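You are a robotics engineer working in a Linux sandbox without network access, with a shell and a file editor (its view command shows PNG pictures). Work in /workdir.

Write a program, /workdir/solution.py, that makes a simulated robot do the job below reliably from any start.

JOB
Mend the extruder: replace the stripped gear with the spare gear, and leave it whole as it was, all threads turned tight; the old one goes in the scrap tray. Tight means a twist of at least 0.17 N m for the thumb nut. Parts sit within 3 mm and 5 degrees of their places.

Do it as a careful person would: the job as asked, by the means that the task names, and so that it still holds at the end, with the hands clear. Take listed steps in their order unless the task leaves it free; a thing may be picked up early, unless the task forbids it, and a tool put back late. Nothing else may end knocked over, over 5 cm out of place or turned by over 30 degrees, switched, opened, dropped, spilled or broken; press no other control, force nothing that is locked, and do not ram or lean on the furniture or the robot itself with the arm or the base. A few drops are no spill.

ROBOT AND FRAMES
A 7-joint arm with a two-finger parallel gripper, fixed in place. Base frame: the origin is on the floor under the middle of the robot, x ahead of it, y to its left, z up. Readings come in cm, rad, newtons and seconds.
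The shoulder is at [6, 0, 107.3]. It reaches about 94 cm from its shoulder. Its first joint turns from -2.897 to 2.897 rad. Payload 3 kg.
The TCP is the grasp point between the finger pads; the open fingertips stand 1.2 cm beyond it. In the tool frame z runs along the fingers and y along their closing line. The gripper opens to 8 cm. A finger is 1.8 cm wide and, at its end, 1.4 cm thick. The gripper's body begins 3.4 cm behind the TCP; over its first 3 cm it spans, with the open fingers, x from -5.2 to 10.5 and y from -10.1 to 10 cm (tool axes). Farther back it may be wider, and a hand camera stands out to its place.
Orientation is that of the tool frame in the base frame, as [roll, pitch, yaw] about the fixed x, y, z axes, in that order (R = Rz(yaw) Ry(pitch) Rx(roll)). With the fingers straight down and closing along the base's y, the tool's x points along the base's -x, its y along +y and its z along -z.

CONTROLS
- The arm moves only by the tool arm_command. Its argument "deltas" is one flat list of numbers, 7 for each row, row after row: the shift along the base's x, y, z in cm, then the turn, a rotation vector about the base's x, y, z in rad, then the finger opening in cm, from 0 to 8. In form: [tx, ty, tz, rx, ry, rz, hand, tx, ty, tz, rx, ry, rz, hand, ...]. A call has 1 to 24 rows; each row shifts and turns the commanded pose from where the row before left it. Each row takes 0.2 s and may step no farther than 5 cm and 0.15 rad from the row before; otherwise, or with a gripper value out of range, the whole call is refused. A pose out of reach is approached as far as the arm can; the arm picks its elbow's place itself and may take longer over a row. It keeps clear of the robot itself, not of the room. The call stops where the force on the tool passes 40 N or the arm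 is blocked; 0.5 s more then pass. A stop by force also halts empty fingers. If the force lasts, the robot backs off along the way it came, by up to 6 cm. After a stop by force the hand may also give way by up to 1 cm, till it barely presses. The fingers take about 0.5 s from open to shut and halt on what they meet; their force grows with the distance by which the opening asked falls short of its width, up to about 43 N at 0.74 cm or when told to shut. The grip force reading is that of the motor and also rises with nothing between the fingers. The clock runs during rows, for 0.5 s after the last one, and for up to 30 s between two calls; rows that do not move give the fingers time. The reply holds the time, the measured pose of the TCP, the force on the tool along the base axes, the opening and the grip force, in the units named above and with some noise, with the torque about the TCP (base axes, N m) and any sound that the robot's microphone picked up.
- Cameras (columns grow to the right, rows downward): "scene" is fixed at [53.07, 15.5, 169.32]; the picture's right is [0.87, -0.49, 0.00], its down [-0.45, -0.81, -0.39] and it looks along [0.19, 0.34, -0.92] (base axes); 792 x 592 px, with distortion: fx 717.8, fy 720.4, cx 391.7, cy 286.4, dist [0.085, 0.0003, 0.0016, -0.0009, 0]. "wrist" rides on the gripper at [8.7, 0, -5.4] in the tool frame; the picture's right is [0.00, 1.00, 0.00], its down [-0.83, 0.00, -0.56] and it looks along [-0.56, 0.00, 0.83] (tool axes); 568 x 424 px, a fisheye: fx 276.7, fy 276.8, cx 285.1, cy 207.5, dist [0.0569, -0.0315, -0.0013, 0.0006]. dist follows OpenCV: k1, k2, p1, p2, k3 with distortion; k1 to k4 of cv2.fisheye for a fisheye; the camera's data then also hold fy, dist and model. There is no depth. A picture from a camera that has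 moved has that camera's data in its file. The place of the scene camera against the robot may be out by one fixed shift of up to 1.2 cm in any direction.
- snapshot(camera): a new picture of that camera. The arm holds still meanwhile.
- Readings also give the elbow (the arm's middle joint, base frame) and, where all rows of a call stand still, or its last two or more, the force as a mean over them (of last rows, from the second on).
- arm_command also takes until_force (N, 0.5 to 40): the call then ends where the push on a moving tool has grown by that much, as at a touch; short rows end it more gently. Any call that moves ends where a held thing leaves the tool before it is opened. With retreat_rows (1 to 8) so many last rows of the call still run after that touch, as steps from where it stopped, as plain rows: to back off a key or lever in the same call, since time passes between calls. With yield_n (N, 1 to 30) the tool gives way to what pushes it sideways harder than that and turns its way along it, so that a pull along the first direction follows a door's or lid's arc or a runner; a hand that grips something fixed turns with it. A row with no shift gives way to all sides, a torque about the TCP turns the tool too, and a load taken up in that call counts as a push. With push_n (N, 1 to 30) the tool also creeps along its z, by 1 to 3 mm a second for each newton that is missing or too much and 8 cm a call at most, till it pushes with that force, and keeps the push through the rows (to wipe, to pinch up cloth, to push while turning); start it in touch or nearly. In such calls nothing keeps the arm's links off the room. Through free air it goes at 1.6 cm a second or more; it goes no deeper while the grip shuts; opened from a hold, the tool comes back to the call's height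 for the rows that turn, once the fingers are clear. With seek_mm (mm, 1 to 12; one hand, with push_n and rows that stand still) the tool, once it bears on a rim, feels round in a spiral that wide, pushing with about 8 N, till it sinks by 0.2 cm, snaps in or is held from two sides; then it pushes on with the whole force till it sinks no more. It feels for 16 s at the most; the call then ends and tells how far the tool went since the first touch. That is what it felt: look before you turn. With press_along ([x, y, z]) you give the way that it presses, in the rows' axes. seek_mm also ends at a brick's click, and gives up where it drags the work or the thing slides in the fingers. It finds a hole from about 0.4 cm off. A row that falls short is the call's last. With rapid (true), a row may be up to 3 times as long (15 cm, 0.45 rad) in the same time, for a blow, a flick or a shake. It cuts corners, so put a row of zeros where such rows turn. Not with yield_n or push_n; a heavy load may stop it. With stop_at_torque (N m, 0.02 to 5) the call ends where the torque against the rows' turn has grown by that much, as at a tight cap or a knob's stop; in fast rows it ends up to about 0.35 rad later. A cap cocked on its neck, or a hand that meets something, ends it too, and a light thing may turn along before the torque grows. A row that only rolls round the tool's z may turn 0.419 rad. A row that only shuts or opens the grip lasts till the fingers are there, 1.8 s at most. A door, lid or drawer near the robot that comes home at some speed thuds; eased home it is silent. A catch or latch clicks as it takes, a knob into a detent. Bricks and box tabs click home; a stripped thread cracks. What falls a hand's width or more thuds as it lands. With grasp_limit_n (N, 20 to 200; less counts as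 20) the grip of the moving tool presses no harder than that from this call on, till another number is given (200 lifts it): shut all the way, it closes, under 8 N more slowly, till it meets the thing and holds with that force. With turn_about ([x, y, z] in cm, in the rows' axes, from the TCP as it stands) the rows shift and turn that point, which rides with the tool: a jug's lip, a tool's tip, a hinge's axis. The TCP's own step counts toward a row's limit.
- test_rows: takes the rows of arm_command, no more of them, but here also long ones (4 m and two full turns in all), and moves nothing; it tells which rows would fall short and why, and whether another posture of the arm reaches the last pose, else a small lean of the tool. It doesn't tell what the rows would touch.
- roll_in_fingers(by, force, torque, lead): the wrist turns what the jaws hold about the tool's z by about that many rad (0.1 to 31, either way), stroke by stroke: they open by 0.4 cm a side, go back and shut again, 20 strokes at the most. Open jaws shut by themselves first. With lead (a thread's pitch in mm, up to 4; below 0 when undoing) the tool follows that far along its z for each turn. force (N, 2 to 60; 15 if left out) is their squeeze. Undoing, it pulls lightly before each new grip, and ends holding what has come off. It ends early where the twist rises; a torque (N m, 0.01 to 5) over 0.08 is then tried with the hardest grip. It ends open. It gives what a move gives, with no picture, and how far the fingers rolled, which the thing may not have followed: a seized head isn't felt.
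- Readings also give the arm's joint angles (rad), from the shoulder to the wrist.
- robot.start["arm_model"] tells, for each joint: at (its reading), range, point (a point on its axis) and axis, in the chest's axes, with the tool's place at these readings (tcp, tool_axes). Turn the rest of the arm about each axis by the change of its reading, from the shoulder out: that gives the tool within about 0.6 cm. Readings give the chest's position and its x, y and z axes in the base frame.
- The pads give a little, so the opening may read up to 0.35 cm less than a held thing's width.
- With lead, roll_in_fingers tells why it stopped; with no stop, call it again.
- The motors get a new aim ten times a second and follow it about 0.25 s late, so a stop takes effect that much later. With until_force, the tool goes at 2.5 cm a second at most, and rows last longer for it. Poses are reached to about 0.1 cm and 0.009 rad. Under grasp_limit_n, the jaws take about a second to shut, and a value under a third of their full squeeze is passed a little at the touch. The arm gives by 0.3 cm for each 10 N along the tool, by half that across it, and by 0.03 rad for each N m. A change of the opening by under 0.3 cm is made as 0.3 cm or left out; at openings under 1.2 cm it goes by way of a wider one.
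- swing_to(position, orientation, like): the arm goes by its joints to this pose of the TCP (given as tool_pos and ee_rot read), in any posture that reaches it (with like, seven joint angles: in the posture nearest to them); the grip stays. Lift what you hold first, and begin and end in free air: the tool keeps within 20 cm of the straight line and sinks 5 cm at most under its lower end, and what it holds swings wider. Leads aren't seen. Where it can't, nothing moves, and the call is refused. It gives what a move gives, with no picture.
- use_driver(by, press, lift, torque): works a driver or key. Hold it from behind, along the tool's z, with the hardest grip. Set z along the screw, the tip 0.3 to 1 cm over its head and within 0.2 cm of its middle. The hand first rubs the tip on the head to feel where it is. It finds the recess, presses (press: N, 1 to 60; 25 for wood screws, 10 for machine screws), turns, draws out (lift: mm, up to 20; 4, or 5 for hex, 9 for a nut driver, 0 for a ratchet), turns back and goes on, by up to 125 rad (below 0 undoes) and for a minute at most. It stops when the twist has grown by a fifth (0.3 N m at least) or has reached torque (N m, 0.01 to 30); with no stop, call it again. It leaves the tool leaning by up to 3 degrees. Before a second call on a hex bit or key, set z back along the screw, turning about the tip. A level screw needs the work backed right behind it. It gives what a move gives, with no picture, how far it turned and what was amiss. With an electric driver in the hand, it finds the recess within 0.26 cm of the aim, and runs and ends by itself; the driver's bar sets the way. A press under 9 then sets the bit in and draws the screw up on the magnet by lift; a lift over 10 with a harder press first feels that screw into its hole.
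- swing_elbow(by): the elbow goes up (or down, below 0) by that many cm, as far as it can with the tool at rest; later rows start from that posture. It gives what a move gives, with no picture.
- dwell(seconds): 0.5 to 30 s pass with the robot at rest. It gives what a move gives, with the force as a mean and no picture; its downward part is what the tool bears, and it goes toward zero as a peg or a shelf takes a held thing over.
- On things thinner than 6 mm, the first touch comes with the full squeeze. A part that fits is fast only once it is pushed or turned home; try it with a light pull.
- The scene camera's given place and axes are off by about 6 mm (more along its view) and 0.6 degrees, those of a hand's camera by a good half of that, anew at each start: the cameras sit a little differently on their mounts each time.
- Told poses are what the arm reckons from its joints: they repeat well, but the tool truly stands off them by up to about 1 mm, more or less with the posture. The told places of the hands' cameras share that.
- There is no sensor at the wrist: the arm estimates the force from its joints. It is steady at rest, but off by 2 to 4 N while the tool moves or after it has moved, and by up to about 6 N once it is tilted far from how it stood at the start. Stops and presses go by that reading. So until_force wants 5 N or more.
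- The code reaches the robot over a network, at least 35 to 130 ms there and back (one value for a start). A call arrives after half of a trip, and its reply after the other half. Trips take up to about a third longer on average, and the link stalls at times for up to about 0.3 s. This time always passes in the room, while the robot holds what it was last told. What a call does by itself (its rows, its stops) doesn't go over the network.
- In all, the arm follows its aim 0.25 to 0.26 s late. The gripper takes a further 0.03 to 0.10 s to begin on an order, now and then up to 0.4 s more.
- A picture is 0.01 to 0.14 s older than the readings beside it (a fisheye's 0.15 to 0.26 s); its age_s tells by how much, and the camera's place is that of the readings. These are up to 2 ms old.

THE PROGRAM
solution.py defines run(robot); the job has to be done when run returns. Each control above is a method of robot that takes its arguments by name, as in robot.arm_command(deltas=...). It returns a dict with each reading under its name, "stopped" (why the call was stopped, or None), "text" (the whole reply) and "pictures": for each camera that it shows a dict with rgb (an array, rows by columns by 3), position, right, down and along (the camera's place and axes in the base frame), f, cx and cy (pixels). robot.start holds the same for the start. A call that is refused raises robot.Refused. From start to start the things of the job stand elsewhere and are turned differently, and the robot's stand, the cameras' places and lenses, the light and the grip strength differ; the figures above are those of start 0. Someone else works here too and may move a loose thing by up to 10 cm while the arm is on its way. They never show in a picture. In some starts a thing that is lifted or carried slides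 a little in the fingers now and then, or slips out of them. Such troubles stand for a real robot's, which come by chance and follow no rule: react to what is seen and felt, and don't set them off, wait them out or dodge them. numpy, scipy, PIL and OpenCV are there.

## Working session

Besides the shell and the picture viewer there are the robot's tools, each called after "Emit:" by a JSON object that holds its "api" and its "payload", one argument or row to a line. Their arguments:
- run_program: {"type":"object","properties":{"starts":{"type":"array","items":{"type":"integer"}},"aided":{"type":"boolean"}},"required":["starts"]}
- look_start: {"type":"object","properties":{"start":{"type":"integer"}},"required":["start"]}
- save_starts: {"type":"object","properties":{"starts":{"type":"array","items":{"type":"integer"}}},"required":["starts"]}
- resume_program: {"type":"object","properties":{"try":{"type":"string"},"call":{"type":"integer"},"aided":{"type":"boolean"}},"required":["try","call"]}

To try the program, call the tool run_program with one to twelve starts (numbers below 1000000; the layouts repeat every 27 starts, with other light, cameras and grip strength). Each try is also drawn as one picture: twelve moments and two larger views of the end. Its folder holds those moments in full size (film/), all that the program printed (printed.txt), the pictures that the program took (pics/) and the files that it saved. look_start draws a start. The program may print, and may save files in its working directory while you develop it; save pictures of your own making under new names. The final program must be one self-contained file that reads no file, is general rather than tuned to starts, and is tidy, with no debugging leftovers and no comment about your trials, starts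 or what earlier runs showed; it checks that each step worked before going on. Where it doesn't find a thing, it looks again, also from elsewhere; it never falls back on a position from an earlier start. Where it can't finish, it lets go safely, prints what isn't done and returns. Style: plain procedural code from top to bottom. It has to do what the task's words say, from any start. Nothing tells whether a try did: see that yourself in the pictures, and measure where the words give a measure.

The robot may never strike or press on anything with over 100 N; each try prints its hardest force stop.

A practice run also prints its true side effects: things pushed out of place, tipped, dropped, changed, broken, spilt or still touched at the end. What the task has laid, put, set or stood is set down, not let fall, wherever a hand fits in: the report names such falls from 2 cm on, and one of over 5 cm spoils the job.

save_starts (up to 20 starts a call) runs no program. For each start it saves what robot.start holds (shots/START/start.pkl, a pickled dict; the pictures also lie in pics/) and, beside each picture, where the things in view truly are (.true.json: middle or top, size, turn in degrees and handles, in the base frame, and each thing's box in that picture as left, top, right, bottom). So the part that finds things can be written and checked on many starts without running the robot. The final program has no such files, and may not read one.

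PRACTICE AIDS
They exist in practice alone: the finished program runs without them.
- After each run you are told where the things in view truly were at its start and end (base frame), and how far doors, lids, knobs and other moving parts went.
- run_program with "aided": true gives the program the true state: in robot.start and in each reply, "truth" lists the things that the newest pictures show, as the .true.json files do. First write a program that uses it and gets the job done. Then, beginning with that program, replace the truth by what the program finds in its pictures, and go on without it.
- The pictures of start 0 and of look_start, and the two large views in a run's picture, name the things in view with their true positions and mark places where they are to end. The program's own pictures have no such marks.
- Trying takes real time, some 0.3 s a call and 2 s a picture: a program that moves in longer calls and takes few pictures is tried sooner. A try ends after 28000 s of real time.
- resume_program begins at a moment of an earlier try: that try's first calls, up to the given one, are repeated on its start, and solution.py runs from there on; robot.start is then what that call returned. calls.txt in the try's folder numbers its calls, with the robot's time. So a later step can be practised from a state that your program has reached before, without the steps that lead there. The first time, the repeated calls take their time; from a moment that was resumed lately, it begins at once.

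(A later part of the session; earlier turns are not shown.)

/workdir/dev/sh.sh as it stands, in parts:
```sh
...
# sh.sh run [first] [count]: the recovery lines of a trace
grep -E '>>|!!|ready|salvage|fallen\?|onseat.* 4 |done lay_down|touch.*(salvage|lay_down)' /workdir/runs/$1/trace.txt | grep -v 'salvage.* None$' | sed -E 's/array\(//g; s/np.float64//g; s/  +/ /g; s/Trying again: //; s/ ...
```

Emit:
{"api": "run_program", "payload": {
  "starts": [503,512,486,490,497,496,511,502,498,491,505,530],
  "aided": true
}}

```text
start 503: the program ran to its end; ended at 1241 s after 653 calls; force stops 0; side effects: none; picture: runs/037_start503/film.png
truly, at the start (base frame, cm): extruder stand middle [64.1, 47.4, 81.5], turned -51.0 degrees; motor pinion middle [61.7, 50.4, 82.5], turned -51.0 degrees; spare gear middle [80.0, 43.1, 77.0], turned 6.0 degrees; drive gear middle [65.7, 45.4, 82.8], turned -51.0 degrees; gear cover middle [64.1, 47.4, 85.5], turned -51.0 degrees; thumb nut middle [60.1, 52.4, 86.6], turned -51.0 degrees; thumb nut middle [68.1, 42.4, 86.6], turned -51.0 degrees; stripped gear middle [63.6, 48.0, 82.6], turned -51.0 degrees; scrap tray top [50.2, 62.9, 76.4], turned -45.0 degrees
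truly, at the end (base frame, cm): extruder stand middle [64.0, 47.3, 81.5], turned -51.0 degrees; motor pinion middle [61.6, 50.2, 82.5], turned -53.0 degrees; spare gear middle [63.5, 47.9, 82.6], turned 104.0 degrees; drive gear middle [65.6, 45.3, 82.8], turned -51.0 degrees; thrust bearing middle [65.6, 45.3, 84.5], turned -72.0 degrees; gear cover middle [64.1, 47.3, 85.5], turned -51.0 degrees; thumb nut middle [60.0, 52.2, 86.6], turned 12.0 degrees; thumb nut middle [68.1, 42.3, 86.6], turned -19.0 degrees; stripped gear middle [50.3, 62.9, 77.4], turned -45.0 degrees; scrap tray top [50.2, 62.9, 76.4], turned -45.0 degrees; scrap tray middle [50.2, 62.9, 77.2], turned -45.0 degrees
truly, parts that move: bed up button slides from 0 (shut) to 2 (open) mm: -0 at the start, -0 to -0 on the way, -0 at the end; bed down button slides from 0 (shut) to 2 (open) mm: -0 at the start, -0 to -0 on the way, -0 at the end; motors free button slides from 0 (shut) to 2 (open) mm: -0 at the start, -0 to -0 on the way, -0 at the end; home button slides from 0 (shut) to 2 (open) mm: -0 at the start, -0 to -0 on the way, -0 at the end; heat button slides from 0 (shut) to 2 (open) mm: -0 at the start, -0 to -0 on the way, -0 at the end; kitchen scale tare button slides from 0 (shut) to 2 (open) mm: -0 at the start, -0 to -0 on the way, -0 at the end; stop button slides from 0 (shut) to 2 (open) mm: -0 at the start, -0 to -0 on the way, -0 at the end; fan dial turns from -60 (shut) to 60 (open) degrees: -60 at the start, -60 to -60 on the way, -60 at the end
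Trying again: the cover slipped from the fingers.
The extruder is mended.
real 1960 cpu 73 sim 1241 calls 654

start 512: the program ran to its end; ended at 1826 s after 1003 calls; force stops 0; side effects: none; picture: runs/037_start512/film.png
truly, at the start (base frame, cm): extruder stand middle [63.7, 50.9, 81.5], turned -24.0 degrees; motor pinion middle [60.2, 52.4, 82.5], turned -24.0 degrees; spare gear middle [72.4, 34.9, 77.0], turned 78.0 degrees; drive gear middle [66.0, 49.9, 82.8], turned -24.0 degrees; gear cover middle [63.7, 50.9, 85.5], turned -24.0 degrees; thumb nut middle [57.9, 53.5, 86.6], turned -24.0 degrees; thumb nut middle [69.6, 48.3, 86.6], turned -24.0 degrees; stripped gear middle [63.0, 51.2, 82.6], turned -24.0 degrees; scrap tray top [46.6, 66.5, 76.4], turned -45.0 degrees
truly, at the end (base frame, cm): extruder stand middle [63.4, 50.4, 81.5], turned -23.0 degrees; motor pinion middle [59.9, 51.9, 82.5], turned -23.0 degrees; spare gear middle [62.7, 50.8, 82.6], turned 131.0 degrees; drive gear middle [65.7, 49.5, 82.8], turned -12.0 degrees; gear cover middle [63.4, 50.5, 85.5], turned -23.0 degrees; thumb nut middle [57.5, 52.9, 86.6], turned 42.0 degrees; thumb nut middle [69.3, 47.9, 86.6], turned -49.0 degrees; stripped gear middle [47.2, 66.0, 77.4], turned -60.0 degrees; scrap tray top [46.6, 66.5, 76.4], turned -45.0 degrees; scrap tray middle [46.6, 66.5, 77.2], turned -45.0 degrees
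truly, parts that move: bed up button slides from 0 (shut) to 2 (open) mm: -0 at the start, -0 to -0 on the way, -0 at the end; bed down button slides from 0 (shut) to 2 (open) mm: -0 at the start, -0 to -0 on the way, -0 at the end; motors free button slides from 0 (shut) to 2 (open) mm: -0 at the start, -0 to -0 on the way, -0 at the end; stop button slides from 0 (shut) to 2 (open) mm: -0 at the start, -0 to -0 on the way, -0 at the end; home button slides from 0 (shut) to 2 (open) mm: -0 at the start, -0 to -0 on the way, -0 at the end; kitchen scale tare button slides from 0 (shut) to 2 (open) mm: -0 at the start, -0 to -0 on the way, -0 at the end; fan dial turns from -60 (shut) to 60 (open) degrees: -60 at the start, -60 to -60 on the way, -60 at the end; file dial turns from -30 (shut) to 30 (open) degrees: -30 at the start, -30 to -30 on the way, -30 at the end
Trying again: the cover slipped from the fingers.
Trying again: the extruder does not stay in its place.
Trying again: the extruder does not stay in its place.
Trying again: the cover has to be gripped anew.
Trying again: the cover has to be gripped anew.
Trying again: the cover slipped from the fingers.
The extruder is mended.
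real 2666 cpu 144 sim 1826 calls 1004

start 486: the program ran to its end; ended at 1325 s after 668 calls; force stops 0; side effects: none; picture: runs/037_start486/film.png
truly, at the start (base frame, cm): extruder stand middle [67.7, 40.4, 81.5], turned -51.0 degrees; motor pinion middle [65.3, 43.3, 82.5], turned -51.0 degrees; spare gear middle [84.4, 35.4, 77.0], turned -51.0 degrees; drive gear middle [69.3, 38.4, 82.8], turned -51.0 degrees; gear cover middle [67.7, 40.4, 85.5], turned -51.0 degrees; thumb nut middle [63.6, 45.4, 86.6], turned -51.0 degrees; thumb nut middle [71.7, 35.5, 86.6], turned -51.0 degrees; stripped gear middle [67.2, 41.0, 82.6], turned -51.0 degrees; scrap tray top [56.0, 56.7, 76.4], turned -169.0 degrees; scrap tray middle [56.0, 56.7, 77.2], turned -169.0 degrees
truly, at the end (base frame, cm): extruder stand middle [67.5, 40.1, 81.5], turned -51.0 degrees; motor pinion middle [65.1, 43.1, 82.5], turned -38.0 degrees; spare gear middle [67.0, 40.7, 82.6], turned 70.0 degrees; drive gear middle [69.1, 38.1, 82.8], turned -16.0 degrees; gear cover middle [67.5, 40.1, 85.5], turned -51.0 degrees; thumb nut middle [63.5, 45.1, 86.6], turned 18.0 degrees; thumb nut middle [71.5, 35.1, 86.6], turned 28.0 degrees; stripped gear middle [56.0, 56.6, 77.4], turned -4.0 degrees; scrap tray top [56.0, 56.7, 76.4], turned -169.0 degrees; scrap tray middle [56.0, 56.7, 77.2], turned -169.0 degrees
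truly, parts that move: kitchen scale tare button slides from 0 (shut) to 2 (open) mm: -0 at the start, -0 to -0 on the way, -0 at the end; bed up button slides from 0 (shut) to 2 (open) mm: -0 at the start, -0 to -0 on the way, -0 at the end; bed down button slides from 0 (shut) to 2 (open) mm: -0 at the start, -0 to -0 on the way, -0 at the end; motors free button slides from 0 (shut) to 2 (open) mm: -0 at the start, -0 to -0 on the way, -0 at the end; stop button slides from 0 (shut) to 2 (open) mm: -0 at the start, -0 to -0 on the way, -0 at the end; home button slides from 0 (shut) to 2 (open) mm: -0 at the start, -0 to -0 on the way, -0 at the end; heat button slides from 0 (shut) to 2 (open) mm: -0 at the start, -0 to -0 on the way, -0 at the end; fan dial turns from -60 (shut) to 60 (open) degrees: -60 at the start, -60 to -60 on the way, -60 at the end
Trying again: the spare gear slipped from the fingers.
The extruder is mended.
real 2001 cpu 84 sim 1325 calls 669

start 490: the program ran to its end; ended at 1153 s after 581 calls; force stops 0; side effects: none; picture: runs/037_start490/film.png
truly, at the start (base frame, cm): extruder stand middle [57.1, 58.2, 81.5], turned -42.0 degrees; motor pinion middle [54.2, 60.7, 82.5], turned -42.0 degrees; spare gear middle [63.7, 43.9, 77.0], turned -132.0 degrees; drive gear middle [59.0, 56.5, 82.8], turned -42.0 degrees; axle spacer middle [56.5, 58.7, 84.3], turned -42.0 degrees; thrust bearing middle [59.0, 56.5, 84.5], turned -42.0 degrees; gear cover middle [57.1, 58.2, 85.5], turned -42.0 degrees; thumb nut middle [52.3, 62.4, 86.6], turned -42.0 degrees; thumb nut middle [61.8, 53.9, 86.6], turned -42.0 degrees; stripped gear middle [56.5, 58.7, 82.6], turned -42.0 degrees; scrap tray top [39.6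, 66.5, 76.4], turned -45.0 degrees
truly, at the end (base frame, cm): extruder stand middle [57.1, 58.0, 81.5], turned -42.0 degrees; motor pinion middle [54.3, 60.6, 82.5], turned -44.0 degrees; spare gear middle [56.5, 58.6, 82.6], turned -106.0 degrees; drive gear middle [59.0, 56.3, 82.8], turned -42.0 degrees; thrust bearing middle [59.0, 56.3, 84.5], turned 126.0 degrees; gear cover middle [57.1, 58.1, 85.5], turned -42.0 degrees; thumb nut middle [52.3, 62.3, 86.6], turned 19.0 degrees; thumb nut middle [61.9, 53.7, 86.6], turned 72.0 degrees; stripped gear middle [39.6, 66.4, 77.4], turned -45.0 degrees; scrap tray top [39.6, 66.5, 76.4], turned -45.0 degrees; scrap tray middle [39.6, 66.5, 77.2], turned -45.0 degrees
truly, parts that move: bed down button slides from 0 (shut) to 2 (open) mm: -0 at the start, -0 to -0 on the way, -0 at the end; bed up button slides from 0 (shut) to 2 (open) mm: -0 at the start, -0 to -0 on the way, -0 at the end; motors free button slides from 0 (shut) to 2 (open) mm: -0 at the start, -0 to -0 on the way, -0 at the end; fan dial turns from -60 (shut) to 60 (open) degrees: -60 at the start, -60 to -60 on the way, -60 at the end; stop button slides from 0 (shut) to 2 (open) mm: -0 at the start, -0 to -0 on the way, -0 at the end; file dial turns from -30 (shut) to 30 (open) degrees: -30 at the start, -30 to -30 on the way, -30 at the end; home button slides from 0 (shut) to 2 (open) mm: -0 at the start, -0 to -0 on the way, -0 at the end; kitchen scale tare button slides from 0 (shut) to 2 (open) mm: -0 at the start, -0 to -0 on the way, -0 at the end
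The extruder is mended.
real 1900 cpu 63 sim 1153 calls 582

start 497: the program ran to its end; ended at 1394 s after 717 calls; force stops 0; side effects: none; picture: runs/037_start497/film.png
truly, at the start (base frame, cm): extruder stand middle [52.1, 61.0, 81.5], turned -35.0 degrees; motor pinion middle [49.0, 63.1, 82.5], turned -35.0 degrees; spare gear middle [64.1, 50.7, 77.0], turned -36.0 degrees; drive gear middle [54.2, 59.5, 82.8], turned -35.0 degrees; gear cover middle [52.1, 61.0, 85.5], turned -35.0 degrees; thumb nut middle [46.9, 64.6, 86.6], turned -35.0 degrees; thumb nut middle [57.4, 57.3, 86.6], turned -35.0 degrees; stripped gear middle [51.5, 61.4, 82.6], turned -35.0 degrees; scrap tray top [36.0, 70.0, 76.4], turned -45.0 degrees
truly, at the end (base frame, cm): extruder stand middle [52.1, 60.8, 81.5], turned -36.0 degrees; motor pinion middle [49.0, 63.1, 82.5], turned -36.0 degrees; spare gear middle [51.5, 61.3, 82.6], turned -63.0 degrees; drive gear middle [54.2, 59.4, 82.8], turned -2.0 degrees; gear cover middle [52.1, 60.9, 85.5], turned -36.0 degrees; thumb nut middle [46.9, 64.6, 86.6], turned 32.0 degrees; thumb nut middle [57.3, 57.1, 86.6], turned 107.0 degrees; stripped gear middle [36.0, 70.0, 77.4], turned -45.0 degrees; scrap tray top [36.0, 70.0, 76.4], turned -45.0 degrees; scrap tray middle [36.0, 70.0, 77.2], turned -45.0 degrees
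truly, parts that move: bed down button slides from 0 (shut) to 2 (open) mm: -0 at the start, -0 to -0 on the way, -0 at the end; bed up button slides from 0 (shut) to 2 (open) mm: -0 at the start, -0 to -0 on the way, -0 at the end; motors free button slides from 0 (shut) to 2 (open) mm: -0 at the start, -0 to -0 on the way, -0 at the end; fan dial turns from -60 (shut) to 60 (open) degrees: -60 at the start, -60 to -60 on the way, -60 at the end; stop button slides from 0 (shut) to 2 (open) mm: -0 at the start, -0 to -0 on the way, -0 at the end; file dial turns from -30 (shut) to 30 (open) degrees: -30 at the start, -30 to -30 on the way, -30 at the end; home button slides from 0 (shut) to 2 (open) mm: -0 at the start, -0 to -0 on the way, -0 at the end; kitchen scale tare button slides from 0 (shut) to 2 (open) mm: -0 at the start, -0 to -0 on the way, -0 at the end
Trying again: the cover slipped from the fingers.
Trying again: the cover has to be gripped anew.
Trying again: the cover has to be gripped anew.
The extruder is mended.
real 2117 cpu 73 sim 1394 calls 718

start 496: the program ran to its end; ended at 1024 s after 540 calls; force stops 0; side effects: none; picture: runs/037_start496/film.png
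truly, at the start (base frame, cm): extruder stand middle [59.5, 50.8, 81.5], turned -77.0 degrees; motor pinion middle [58.6, 54.5, 82.5], turned -77.0 degrees; spare gear middle [52.4, 29.4, 77.0], turned 162.0 degrees; drive gear middle [60.1, 48.4, 82.8], turned -77.0 degrees; axle spacer middle [59.3, 51.6, 84.3], turned -77.0 degrees; thrust bearing middle [60.1, 48.4, 84.5], turned -77.0 degrees; gear cover middle [59.5, 50.8, 85.5], turned -77.0 degrees; thumb nut middle [58.0, 57.1, 86.6], turned -77.0 degrees; thumb nut middle [61.0, 44.6, 86.6], turned -77.0 degrees; stripped gear middle [59.3, 51.6, 82.6], turned -77.0 degrees; scrap tray top [44.3, 47.2, 76.4], turned -128.0 degrees; file dial middle [68.6, 8.8, 81.8], turned to -30.0 degrees (shut -30.0, open 30.0); fan dial middle [68.6, 12.4, 81.8], turned to -60.0 degrees (shut -60.0, open 60.0); stop button middle [69.2, 15.9, 81.2], slid to -0.0 (shut 0.0, open 0.2); lamp switch middle [73.9, 9.0, 81.8], turned to -14.0 degrees (shut -14.0, open 14.0); printer power switch middle [74.1, 12.4, 81.8], turned to 14.0 degrees (shut -14.0, open 14.0)
truly, at the end (base frame, cm): extruder stand middle [59.2, 50.7, 81.5], turned -75.0 degrees; motor pinion middle [58.3, 54.4, 82.5], turned -75.0 degrees; spare gear middle [59.0, 51.5, 82.6], turned -165.0 degrees; drive gear middle [59.9, 48.3, 82.8], turned -87.0 degrees; gear cover middle [59.2, 50.7, 85.5], turned -75.0 degrees; thumb nut middle [57.6, 56.9, 86.6], turned -20.0 degrees; thumb nut middle [60.8, 44.5, 86.6], turned -1.0 degrees; stripped gear middle [44.3, 47.2, 77.4], turned -128.0 degrees; scrap tray top [44.3, 47.2, 76.4], turned -128.0 degrees; scrap tray middle [44.3, 47.2, 77.2], turned -128.0 degrees; tangled failed print middle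 [62.5, 29.0, 76.7], turned -90.0 degrees; bed up button middle [69.2, 25.4, 81.2], slid to -0.0 (shut 0.0, open 0.2); bed down button middle [69.2, 22.2, 81.2], slid to -0.0 (shut 0.0, open 0.2); motors free button middle [69.2, 19.1, 81.2], slid to -0.0 (shut 0.0, open 0.2); home button middle [73.8, 25.4, 81.2], slid to -0.0 (shut 0.0, open 0.2); stop button middle [69.2, 15.9, 81.2], slid to -0.0 (shut 0.0, open 0.2)
truly, parts that move: file dial turns from -30 (shut) to 30 (open) degrees: -30 at the start, -30 to -30 on the way, -30 at the end; fan dial turns from -60 (shut) to 60 (open) degrees: -60 at the start, -60 to -60 on the way, -60 at the end; stop button slides from 0 (shut) to 2 (open) mm: -0 at the start, -0 to -0 on the way, -0 at the end; lamp switch turns from -14 (shut) to 14 (open) degrees: -14 at the start, -14 to -14 on the way, -14 at the end; printer power switch turns from -14 (shut) to 14 (open) degrees: 14 at the start, 14 to 14 on the way, 14 at the end; bed up button slides from 0 (shut) to 2 (open) mm: -0 at the start, -0 to -0 on the way, -0 at the end; bed down button slides from 0 (shut) to 2 (open) mm: -0 at the start, -0 to -0 on the way, -0 at the end; motors free button slides from 0 (shut) to 2 (open) mm: -0 at the start, -0 to -0 on the way, -0 at the end
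The extruder is mended.
real 1740 cpu 63 sim 1024 calls 541

start 511: the program ran to its end; ended at 1216 s after 635 calls; force stops 0; side effects: none; picture: runs/037_start511/film.png
truly, at the start (base frame, cm): extruder stand middle [51.2, 37.1, 81.5], turned 3.0 degrees; motor pinion middle [47.4, 36.9, 82.5], turned 3.0 degrees; spare gear middle [64.1, 50.7, 77.0], turned -132.0 degrees; drive gear middle [53.7, 37.2, 82.8], turned 3.0 degrees; gear cover middle [51.2, 37.1, 85.5], turned 3.0 degrees; thumb nut middle [44.8, 36.8, 86.6], turned 3.0 degrees; thumb nut middle [57.6, 37.4, 86.6], turned 3.0 degrees; stripped gear middle [50.4, 37.1, 82.6], turned 3.0 degrees; scrap tray top [41.8, 53.0, 76.4], turned 49.0 degrees
truly, at the end (base frame, cm): extruder stand middle [51.0, 37.0, 81.5], turned 4.0 degrees; motor pinion middle [47.2, 36.7, 82.5], turned 4.0 degrees; spare gear middle [50.2, 36.9, 82.6], turned 4.0 degrees; drive gear middle [53.5, 37.1, 82.8], turned 4.0 degrees; gear cover middle [50.9, 37.0, 85.5], turned 5.0 degrees; thumb nut middle [44.6, 36.5, 86.6], turned 74.0 degrees; thumb nut middle [57.3, 37.4, 86.6], turned 73.0 degrees; stripped gear middle [41.9, 52.9, 77.4], turned 64.0 degrees; scrap tray top [41.8, 53.0, 76.4], turned 49.0 degrees; scrap tray middle [41.8, 53.0, 77.2], turned 49.0 degrees; tangled failed print middle [66.0, 57.5, 76.7], turned 0.0 degrees; bed up button middle [69.6, 64.2, 81.2], slid to -0.0 (shut 0.0, open 0.2); orange filament spool middle [15.0, 44.0, 79.1], turned 15.0 degrees; bed down button middle [72.8, 64.2, 81.2], slid to -0.0 (shut 0.0, open 0.2); extruder leaflet middle [42.9, 75.3, 89.3], turned -2.0 degrees
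truly, parts that move: kitchen scale tare button slides from 0 (shut) to 2 (open) mm: -0 at the start, -0 to -0 on the way, -0 at the end; bed up button slides from 0 (shut) to 2 (open) mm: -0 at the start, -0 to -0 on the way, -0 at the end; bed down button slides from 0 (shut) to 2 (open) mm: -0 at the start, -0 to -0 on the way, -0 at the end; motors free button slides from 0 (shut) to 2 (open) mm: -0 at the start, -0 to -0 on the way, -0 at the end; stop button slides from 0 (shut) to 2 (open) mm: -0 at the start, -0 to -0 on the way, -0 at the end; fan dial turns from -60 (shut) to 60 (open) degrees: -60 at the start, -60 to -60 on the way, -60 at the end; home button slides from 0 (shut) to 2 (open) mm: -0 at the start, -0 to -0 on the way, -0 at the end; heat button slides from 0 (shut) to 2 (open) mm: -0 at the start, -0 to -0 on the way, -0 at the end
Trying again: the drive gear slipped from the fingers.
Trying again: the fingers did not get hold of the second nut.
Trying again: the second nut has to be gripped anew.
The extruder is mended.
real 1866 cpu 74 sim 1216 calls 636

start 502: the program ran to its end; ended at 1112 s after 560 calls; force stops 0; side effects: none; picture: runs/037_start502/film.png
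truly, at the start (base frame, cm): extruder stand middle [60.0, 38.4, 81.5], turned -34.0 degrees; motor pinion middle [56.9, 40.5, 82.5], turned -34.0 degrees; spare gear middle [44.5, 26.7, 77.0], turned -10.0 degrees; drive gear middle [62.2, 36.9, 82.8], turned -34.0 degrees; axle spacer middle [59.4, 38.8, 84.3], turned -34.0 degrees; thrust bearing middle [62.2, 36.9, 84.5], turned -34.0 degrees; gear cover middle [60.0, 38.4, 85.5], turned -34.0 degrees; thumb nut middle [54.7, 41.9, 86.6], turned -34.0 degrees; thumb nut middle [65.4, 34.8, 86.6], turned -34.0 degrees; stripped gear middle [59.4, 38.8, 82.6], turned -34.0 degrees; scrap tray top [66.2, 16.4, 76.4], turned 36.0 degrees; scrap tray middle [66.2, 16.4, 77.2], turned 36.0 degrees
truly, at the end (base frame, cm): extruder stand middle [60.0, 38.2, 81.5], turned -33.0 degrees; motor pinion middle [56.8, 40.3, 82.5], turned -33.0 degrees; spare gear middle [59.4, 38.7, 82.6], turned 121.0 degrees; drive gear middle [62.2, 36.9, 82.8], turned -33.0 degrees; gear cover middle [60.1, 38.2, 85.5], turned -33.0 degrees; thumb nut middle [54.7, 41.7, 86.6], turned 22.0 degrees; thumb nut middle [65.4, 34.8, 86.6], turned 60.0 degrees; stripped gear middle [66.3, 16.3, 77.4], turned -144.0 degrees; scrap tray top [66.2, 16.4, 76.4], turned 36.0 degrees; orange filament spool middle [34.6, 48.8, 79.1], turned -30.0 degrees; scrap tray middle [66.2, 16.4, 77.2], turned 36.0 degrees; extruder leaflet middle [75.8, 50.4, 89.3], turned -48.0 degrees; kitchen scale tare button middle [48.0, 60.0, 77.9], slid to -0.0 (shut 0.0, open 0.2); tangled failed print middle [80.3, 22.3, 76.7], turned -45.0 degrees; bed up button middle [87.5, 24.5, 81.2], slid to -0.0 (shut 0.0, open 0.2)
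truly, parts that move: kitchen scale tare button slides from 0 (shut) to 2 (open) mm: -0 at the start, -0 to -0 on the way, -0 at the end; bed up button slides from 0 (shut) to 2 (open) mm: -0 at the start, -0 to -0 on the way, -0 at the end; bed down button slides from 0 (shut) to 2 (open) mm: -0 at the start, -0 to -0 on the way, -0 at the end; motors free button slides from 0 (shut) to 2 (open) mm: -0 at the start, -0 to -0 on the way, -0 at the end; home button slides from 0 (shut) to 2 (open) mm: -0 at the start, -0 to -0 on the way, -0 at the end; stop button slides from 0 (shut) to 2 (open) mm: -0 at the start, -0 to -0 on the way, -0 at the end; heat button slides from 0 (shut) to 2 (open) mm: -0 at the start, -0 to -0 on the way, -0 at the end
Trying again: the fingers did not get hold of the second nut.
The extruder is mended.
real 1818 cpu 66 sim 1112 calls 561

start 498: the program ran to its end; ended at 1301 s after 699 calls; force stops 0; side effects: none; picture: runs/037_start498/film.png
truly, at the start (base frame, cm): extruder stand middle [64.9, 47.8, 81.5], turned -43.0 degrees; motor pinion middle [62.1, 50.4, 82.5], turned -43.0 degrees; spare gear middle [55.0, 39.9, 77.0], turned -168.0 degrees; drive gear middle [66.8, 46.1, 82.8], turned -43.0 degrees; gear cover middle [64.9, 47.8, 85.5], turned -43.0 degrees; thumb nut middle [60.2, 52.2, 86.6], turned -43.0 degrees; thumb nut middle [69.6, 43.4, 86.6], turned -43.0 degrees; stripped gear middle [64.3, 48.3, 82.6], turned -43.0 degrees; scrap tray top [43.1, 55.9, 76.4], turned -45.0 degrees; orange filament spool middle [34.6, 70.0, 79.1], turned -30.0 degrees
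truly, at the end (base frame, cm): extruder stand middle [64.9, 47.7, 81.5], turned -43.0 degrees; motor pinion middle [62.1, 50.3, 82.5], turned -37.0 degrees; spare gear middle [64.3, 48.2, 82.6], turned -70.0 degrees; drive gear middle [66.7, 46.0, 82.8], turned -32.0 degrees; gear cover middle [64.9, 47.7, 85.5], turned -43.0 degrees; thumb nut middle [60.2, 52.1, 86.6], turned -47.0 degrees; thumb nut middle [69.5, 43.3, 86.6], turned 98.0 degrees; stripped gear middle [43.7, 55.4, 77.4], turned -60.0 degrees; scrap tray top [43.1, 55.9, 76.4], turned -45.0 degrees; scrap tray middle [43.1, 55.9, 77.2], turned -45.0 degrees; tangled failed print middle [80.3, 43.5, 76.7], turned -45.0 degrees
truly, parts that move: kitchen scale tare button slides from 0 (shut) to 2 (open) mm: -0 at the start, -0 to -0 on the way, -0 at the end; bed down button slides from 0 (shut) to 2 (open) mm: -0 at the start, -0 to -0 on the way, -0 at the end; bed up button slides from 0 (shut) to 2 (open) mm: -0 at the start, -0 to -0 on the way, -0 at the end; motors free button slides from 0 (shut) to 2 (open) mm: -0 at the start, -0 to -0 on the way, -0 at the end; fan dial turns from -60 (shut) to 60 (open) degrees: -60 at the start, -60 to -60 on the way, -60 at the end; stop button slides from 0 (shut) to 2 (open) mm: -0 at the start, -0 to -0 on the way, -0 at the end; file dial turns from -30 (shut) to 30 (open) degrees: -30 at the start, -30 to -30 on the way, -30 at the end; home button slides from 0 (shut) to 2 (open) mm: -0 at the start, -0 to -0 on the way, -0 at the end
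Trying again: the spare gear has to be gripped anew.
Trying again: the fingers did not get hold of the first nut.
Trying again: the first nut has to be gripped anew.
The extruder is mended.
real 2004 cpu 68 sim 1302 calls 700

start 491: the program ran to its end; ended at 1187 s after 623 calls; force stops 0; side effects: none; picture: runs/037_start491/film.png
truly, at the start (base frame, cm): extruder stand middle [74.1, 30.4, 81.5], turned -115.0 degrees; motor pinion middle [75.7, 33.9, 82.5], turned -115.0 degrees; spare gear middle [56.7, 28.1, 77.0], turned 148.0 degrees; drive gear middle [73.0, 28.1, 82.8], turned -115.0 degrees; gear cover middle [74.1, 30.4, 85.5], turned -115.0 degrees; thumb nut middle [76.9, 36.2, 86.6], turned -115.0 degrees; thumb nut middle [71.4, 24.6, 86.6], turned -115.0 degrees; stripped gear middle [74.4, 31.1, 82.6], turned -115.0 degrees; scrap tray top [60.0, 49.0, 76.4], turned -90.0 degrees; tangled failed print middle [77.5, 14.0, 76.7], turned -90.0 degrees
truly, at the end (base frame, cm): extruder stand middle [73.9, 30.4, 81.5], turned -115.0 degrees; motor pinion middle [75.5, 33.8, 82.5], turned -115.0 degrees; spare gear middle [74.2, 31.1, 82.6], turned -115.0 degrees; drive gear middle [72.8, 28.1, 82.8], turned -115.0 degrees; gear cover middle [73.9, 30.4, 85.5], turned -115.0 degrees; thumb nut middle [76.6, 36.2, 86.6], turned -55.0 degrees; thumb nut middle [71.2, 24.6, 86.6], turned -12.0 degrees; stripped gear middle [60.0, 49.0, 77.4], turned -90.0 degrees; scrap tray top [60.0, 49.0, 76.4], turned -90.0 degrees; tangled failed print middle [77.5, 14.0, 76.7], turned -90.0 degrees; bed up button middle [84.2, 10.4, 81.2], slid to -0.0 (shut 0.0, open 0.2); scrap tray middle [60.0, 49.0, 77.2], turned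 -90.0 degrees; bed down button middle [84.2, 7.3, 81.2], slid to -0.0 (shut 0.0, open 0.2); motors free button middle [84.2, 4.1, 81.2], slid to -0.0 (shut 0.0, open 0.2); home button middle [88.8, 10.4, 81.2], slid to -0.0 (shut 0.0, open 0.2); stop button middle [84.2, 1.0, 81.2], slid to -0.0 (shut 0.0, open 0.2)
truly, parts that move: bed up button slides from 0 (shut) to 2 (open) mm: -0 at the start, -0 to -0 on the way, -0 at the end; bed down button slides from 0 (shut) to 2 (open) mm: -0 at the start, -0 to -0 on the way, -0 at the end; motors free button slides from 0 (shut) to 2 (open) mm: -0 at the start, -0 to -0 on the way, -0 at the end; fan dial turns from -60 (shut) to 60 (open) degrees: -60 at the start, -60 to -60 on the way, -60 at the end; stop button slides from 0 (shut) to 2 (open) mm: -0 at the start, -0 to -0 on the way, -0 at the end; file dial turns from -30 (shut) to 30 (open) degrees: -30 at the start, -30 to -30 on the way, -30 at the end; home button slides from 0 (shut) to 2 (open) mm: -0 at the start, -0 to -0 on the way, -0 at the end; heat button slides from 0 (shut) to 2 (open) mm: -0 at the start, -0 to -0 on the way, -0 at the end
Trying again: the tray has moved.
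Trying again: the drive gear has to be gripped anew.
The extruder is mended.
real 1908 cpu 70 sim 1186 calls 624

start 505: the program ran to its end; ended at 1081 s after 568 calls; force stops 0; side effects: none; picture: runs/037_start505/film.png
truly, at the start (base frame, cm): extruder stand middle [55.0, 53.4, 81.5], turned -46.0 degrees; motor pinion middle [52.4, 56.1, 82.5], turned -46.0 degrees; spare gear middle [66.8, 31.4, 77.0], turned 72.0 degrees; drive gear middle [56.8, 51.6, 82.8], turned -46.0 degrees; axle spacer middle [54.5, 54.0, 84.3], turned -46.0 degrees; thrust bearing middle [56.8, 51.6, 84.5], turned -46.0 degrees; gear cover middle [55.0, 53.4, 85.5], turned -46.0 degrees; thumb nut middle [50.6, 58.0, 86.6], turned -46.0 degrees; thumb nut middle [59.4, 48.8, 86.6], turned -46.0 degrees; stripped gear middle [54.5, 54.0, 82.6], turned -46.0 degrees; scrap tray top [32.5, 59.4, 76.4], turned -45.0 degrees
truly, at the end (base frame, cm): extruder stand middle [54.9, 53.3, 81.5], turned -46.0 degrees; motor pinion middle [52.3, 56.0, 82.5], turned -45.0 degrees; spare gear middle [54.4, 53.8, 82.6], turned -136.0 degrees; drive gear middle [56.7, 51.5, 82.8], turned -46.0 degrees; gear cover middle [54.9, 53.3, 85.5], turned -45.0 degrees; thumb nut middle [50.4, 57.8, 86.6], turned -160.0 degrees; thumb nut middle [59.4, 48.7, 86.6], turned 21.0 degrees; stripped gear middle [33.2, 58.8, 77.4], turned -60.0 degrees; scrap tray top [32.5, 59.4, 76.4], turned -45.0 degrees; scrap tray middle [32.5, 59.4, 77.2], turned -45.0 degrees; tangled failed print middle [69.7, 47.0, 76.7], turned -45.0 degrees; bed up button middle [76.9, 49.2, 81.2], slid to -0.0 (shut 0.0, open 0.2); bed down button middle [79.2, 47.0, 81.2], slid to -0.0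 (shut 0.0, open 0.2); extruder leaflet middle [63.7, 74.3, 89.3], turned -43.0 degrees; motors free button middle [81.4, 44.8, 81.2], slid to -0.0 (shut 0.0, open 0.2)
truly, parts that move: kitchen scale tare button slides from 0 (shut) to 2 (open) mm: -0 at the start, -0 to -0 on the way, -0 at the end; bed down button slides from 0 (shut) to 2 (open) mm: -0 at the start, -0 to -0 on the way, -0 at the end; motors free button slides from 0 (shut) to 2 (open) mm: -0 at the start, -0 to -0 on the way, -0 at the end; bed up button slides from 0 (shut) to 2 (open) mm: -0 at the start, -0 to -0 on the way, -0 at the end; fan dial turns from -60 (shut) to 60 (open) degrees: -60 at the start, -60 to -60 on the way, -60 at the end; stop button slides from 0 (shut) to 2 (open) mm: -0 at the start, -0 to -0 on the way, -0 at the end; file dial turns from -30 (shut) to 30 (open) degrees: -30 at the start, -30 to -30 on the way, -30 at the end; home button slides from 0 (shut) to 2 (open) mm: -0 at the start, -0 to -0 on the way, -0 at the end
The extruder is mended.
real 1801 cpu 64 sim 1081 calls 569

start 530: the program ran to its end; ended at 1353 s after 657 calls; force stops 0; side effects: none; picture: runs/037_start530/film.png
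truly, at the start (base frame, cm): extruder stand middle [64.1, 47.4, 81.5], turned -51.0 degrees; motor pinion middle [61.7, 50.4, 82.5], turned -51.0 degrees; spare gear middle [80.0, 43.1, 77.0], turned 6.0 degrees; drive gear middle [65.7, 45.4, 82.8], turned -51.0 degrees; gear cover middle [64.1, 47.4, 85.5], turned -51.0 degrees; thumb nut middle [60.1, 52.4, 86.6], turned -51.0 degrees; thumb nut middle [68.1, 42.4, 86.6], turned -51.0 degrees; stripped gear middle [63.6, 48.0, 82.6], turned -51.0 degrees; scrap tray top [50.2, 62.9, 76.4], turned -45.0 degrees
truly, at the end (base frame, cm): extruder stand middle [64.1, 47.3, 81.5], turned -50.0 degrees; motor pinion middle [61.7, 50.3, 82.5], turned -51.0 degrees; spare gear middle [63.6, 47.9, 82.6], turned 39.0 degrees; drive gear middle [65.8, 45.4, 82.8], turned -51.0 degrees; gear cover middle [64.1, 47.4, 85.5], turned -50.0 degrees; thumb nut middle [60.1, 52.3, 86.6], turned -23.0 degrees; thumb nut middle [68.2, 42.4, 86.6], turned 2.0 degrees; stripped gear middle [50.2, 63.0, 77.4], turned -45.0 degrees; scrap tray top [50.2, 62.9, 76.4], turned -45.0 degrees; scrap tray middle [50.2, 62.9, 77.2], turned -45.0 degrees
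truly, parts that move: bed up button slides from 0 (shut) to 2 (open) mm: -0 at the start, -0 to -0 on the way, -0 at the end; bed down button slides from 0 (shut) to 2 (open) mm: -0 at the start, -0 to -0 on the way, -0 at the end; motors free button slides from 0 (shut) to 2 (open) mm: -0 at the start, -0 to -0 on the way, -0 at the end; home button slides from 0 (shut) to 2 (open) mm: -0 at the start, -0 to -0 on the way, -0 at the end; heat button slides from 0 (shut) to 2 (open) mm: -0 at the start, -0 to -0 on the way, -0 at the end; kitchen scale tare button slides from 0 (shut) to 2 (open) mm: -0 at the start, -0 to -0 on the way, -0 at the end; stop button slides from 0 (shut) to 2 (open) mm: -0 at the start, -0 to -0 on the way, -0 at the end; fan dial turns from -60 (shut) to 60 (open) degrees: -60 at the start, -60 to -60 on the way, -60 at the end
Trying again: the spare gear does not stand where the hand can take it.
The extruder is mended.
real 2073 cpu 86 sim 1353 calls 658
```

```bash
cd /workdir; rm -rf src_v12; cp -r src src_v12; show(){ awk -v a=$2 -v b=$3 '$1>=a && $1<=b' runs/037_start$1/trace.txt | sed -E 's/array\(//g; s/np.float64//g; s/  +/ /g; s/ foot [0-9.]+//' | cut -c1-165; }; grep -n ">>" runs/037_start512/trace.txt | cut -c1-100; a=$(grep ">>" runs/037_start512/trace.txt | head -1 | cut -d' ' -f1); show 512 $((a-3)) $((a+260)) | head -70
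```

```text
22:159 349s >> Trying again: the cover slipped from the fingers.
100:519 962s >> Trying again: the extruder does not stay in its place.
113:592 1087s >> Trying again: the extruder does not stay in its place.
135:689 1238s >> Trying again: the cover has to be gripped anew.
160:805 1420s >> Trying again: the cover has to be gripped anew.
165:824 1450s >> Trying again: the cover slipped from the fingers.
195:1003 1826s >> The extruder is mended.
159 346s !! take_off:cover/feel_to/feel_way stopped in row 10: the held thing left the tool; the commanded pose is now the measured one {}
159 349s >> Trying again: the cover slipped from the fingers.
172 370s onseat cover 4 0 share 0.62 TRUE [63.4, 50.6, 85.5] tilt 0
176 378s sight stand OK z 91 share 0.68 [63.41 50.55 76. 5.86] err [-0.03 0.04] yaw -0.4 tilt 0.0
183 390s done take_off cover [63.44 50.47 90.99] 
183 390s parking cover ([46.4, 55.6, 77.4]), '5.50 lean 0.00')
191 411s touch retrieve/park:cover/feel_for_table/feel_to goal 77.26 [46.42 55.59 77.41] [-0.3, -0.5, 1.3]
194 414s sight cover OK z 83 share 0.82 [46.48 55.56 76. 8.64] err [0.09 0.03] yaw -0.2 tilt 0.0
194 414s done park cover [46.38 55.51 83.42] 
194 414s done retrieve cover [46.38 55.51 83.42] 
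200 425s sight stand OK z 91 share 0.68 [63.43 50.57 76. 5.86] err [-0.04 0.02] yaw -0.4 tilt 0.0
207 438s done take_off spacer [62.71 50.95 91.06] 
207 438s parking spacer ([80.7, 20.9, 77.4]), '1.83 lean 0.00')
217 458s sight spacer OK z 83 share 0.72 [80.76 20.92 76. 4.97] err [0.03 0.03] yaw 0.0 tilt 0.0
217 458s done park spacer [80.73 20.93 83.31] 
222 465s sight stand OK z 91 share 0.64 [63.41 50.57 76. 5.86] err [-0.02 0.02] yaw -0.4 tilt 0.0
229 478s done take_off bearing [65.77 49.5 91.01] 
229 478s parking bearing ([79.7, 25.5, 77.4]), '1.83 lean 0.00')
239 496s sight bearing OK z 83 share 0.80 [79.71 25.62 76. 4.97] err [-0.08 0.01] yaw 0.0 tilt 0.0
239 496s done park bearing [79.73 25.57 83.28] 
244 502s sight stand OK z 91 share 0.63 [63.41 50.57 76. 5.86] err [-0.03 0.03] yaw -0.4 tilt 0.0
251 516s done take_off drive gear [65.68 49.6 91.03] 
251 516s parking drive gear ([64.7, 38.5, 78.5]), '1.57 lean 0.00')
258 531s touch park:drive gear/feel_for_table/feel_to goal 77.70 [64.77 38.55 78.52] [-1.4, -1.7, 1.4]
261 533s sight drive gear OK z 84 share 0.56 [64.8 38.53 76. 4.71] err [-0.07 0. ] yaw -0.3 tilt 0.0
261 533s done park drive gear [64.72 38.52 84.5 ] 
266 539s sight stand OK z 91 share 0.62 [63.42 50.58 76. 5.86] err [-0.02 0. ] yaw -0.4 tilt 0.0
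273 553s done take_off stripped gear [62.72 50.9 91.01] 
279 564s sight tray OK z 91 share 0.81 [46.65 66.41 76. 2.36] err [-0.05 -0.09] yaw 0.1 tilt 0.0
285 572s sight tray OK z 85 share 0.84 [46.66 66.43 76. 2.36] err [-0.08 -0.04] yaw 0.0 tilt 0.0
290 581s done scrap stripped gear [47.18 65.92 84.5 ] share 0.69
295 588s sight spare gear OK z 91 share 0.89 [72.37 34.85 76. 2.94] err [-0.05 -0.03] yaw 0.4 tilt 0.0
300 596s sight spare gear OK z 84 share 0.77 [72.35 34.86 76. 3.38] err [-0.02 -0.06] yaw 25.9 tilt 0.0
309 615s done pick_up spare gear [72.37 34.9 78.44] 
317 626s sight stand OK z 91 share 0.62 [63.41 50.57 76. 5.86] err [-0.02 0.02] yaw -0.4 tilt 0.0
323 639s touch put_on:spare gear/thread_on/feel_to goal 83.30 [62.7 50.9 84.02] [0.6, -1.2, -1.0]
323 639s done thread_on spare gear 0.0 [62.7 50.9 84.02] 
326 641s onseat spare gear 1 0 share 0.52 TRUE [62.7, 50.9, 82.6] tilt 0
326 641s done put_on spare gear [62.75 50.85 91. ] 
330 648s sight drive gear OK z 91 share 0.69 [64.74 38.46 76. 4.71] err [-0.13 -0.09] yaw 0.0 tilt 0.0
335 656s sight drive gear OK z 84 share 0.56 [64.8 38.51 76. 4.71] err [-0.09 -0.01] yaw -0.2 tilt 0.0
342 667s done pick_up drive gear [64.8 38.51 78.52] 
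351 678s sight stand OK z 91 share 0.58 [63.44 50.55 76. 5.86] err [-0.06 0.03] yaw -0.3 tilt 0.0
357 690s touch put_on:drive gear/thread_on/feel_to goal 83.40 [65.75 49.53 84.14] [-1.0, 0.4, -1.0]
357 690s done thread_on drive gear 0.0 [65.75 49.53 84.14] 
360 693s onseat drive gear 1 0 share 0.48 TRUE [65.7, 49.6, 82.8] tilt 0
360 693s done put_on drive gear [65.78 49.47 90.96] 
364 700s sight bearing OK z 91 share 0.88 [79.73 25.62 76. 4.97] err [-0. -0.08] yaw 0.0 tilt 0.0
369 709s sight bearing OK z 83 share 0.84 [79.75 25.61 76. 4.97] err [ 0.1 -0.01] yaw 0.0 tilt 0.0
376 720s done pick_up bearing [79.75 25.72 77.27] 
384 735s sight stand OK z 91 share 0.64 [63.46 50.57 76. 5.86] err [-0.06 0. ] yaw -0.4 tilt 0.0
390 745s touch put_on:bearing/thread_on/feel_to goal 84.75 [65.67 49.56 86.71] [0.9, 1.9, -1.2]
394 750s touch put_on:bearing/thread_on/feel_to goal 84.75 [65.69 49.54 85.37] [0.3, -1.1, -1.0]
394 750s done thread_on bearing 0.0 [65.69 49.54 85.37] 
397 753s onseat bearing 1 0.03 share 0.70 TRUE [65.7, 49.6, 84.5] tilt 0
397 753s done put_on bearing [65.7 49.56 90.95] 
401 760s sight spacer OK z 91 share 0.79 [80.79 20.92 76. 4.97] err [-0.01 0.02] yaw 0.0 tilt 0.0
406 768s sight spacer OK z 83 share 0.75 [80.78 20.9 76. 4.97] err [-0.02 0.01] yaw 0.0 tilt 0.0
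413 778s done pick_up spacer [80.79 20.89 77.4 ] 
```

```bash
cd /workdir && ls && cat build.sh && wc -l src/* && ls runs | tail -20
```

```text
__pycache__
build.sh
dev
final_v11.py
pics
runs
shots
solution.py
src
src_v0
src_v1
src_v10
src_v11
src_v12
src_v2
src_v3
src_v4
src_v5
src_v6
src_v7
src_v8
src_v9
start0
summ.py
#!/bin/bash
# build.sh [experiment file]  -> solution.py with dev wrapper;  build.sh final -> clean
cd /workdir
if [ "$1" = final ]; then cat src/*.py > solution.py
elif [ -n "$1" ]; then cat src/[a-y]_*.py "$@" dev/wrap.py > solution.py
else cat src/*.py dev/wrap.py > solution.py; fi
python3 -m py_compile solution.py && wc -l solution.py
   54 src/a_head.py
  132 src/b_pictures.py
  267 src/c_models.py
  190 src/d_motion.py
  287 src/e_bench.py
  134 src/f_finding.py
  246 src/g_handling.py
  317 src/h_fallen.py
  120 src/z_run.py
 1747 total
035_start418
035_start419
035_start420
035_start421
035_start422
035_start423
036_start417
036_start422
037_start486
037_start490
037_start491
037_start496
037_start497
037_start498
037_start502
037_start503
037_start505
037_start511
037_start512
037_start530
```

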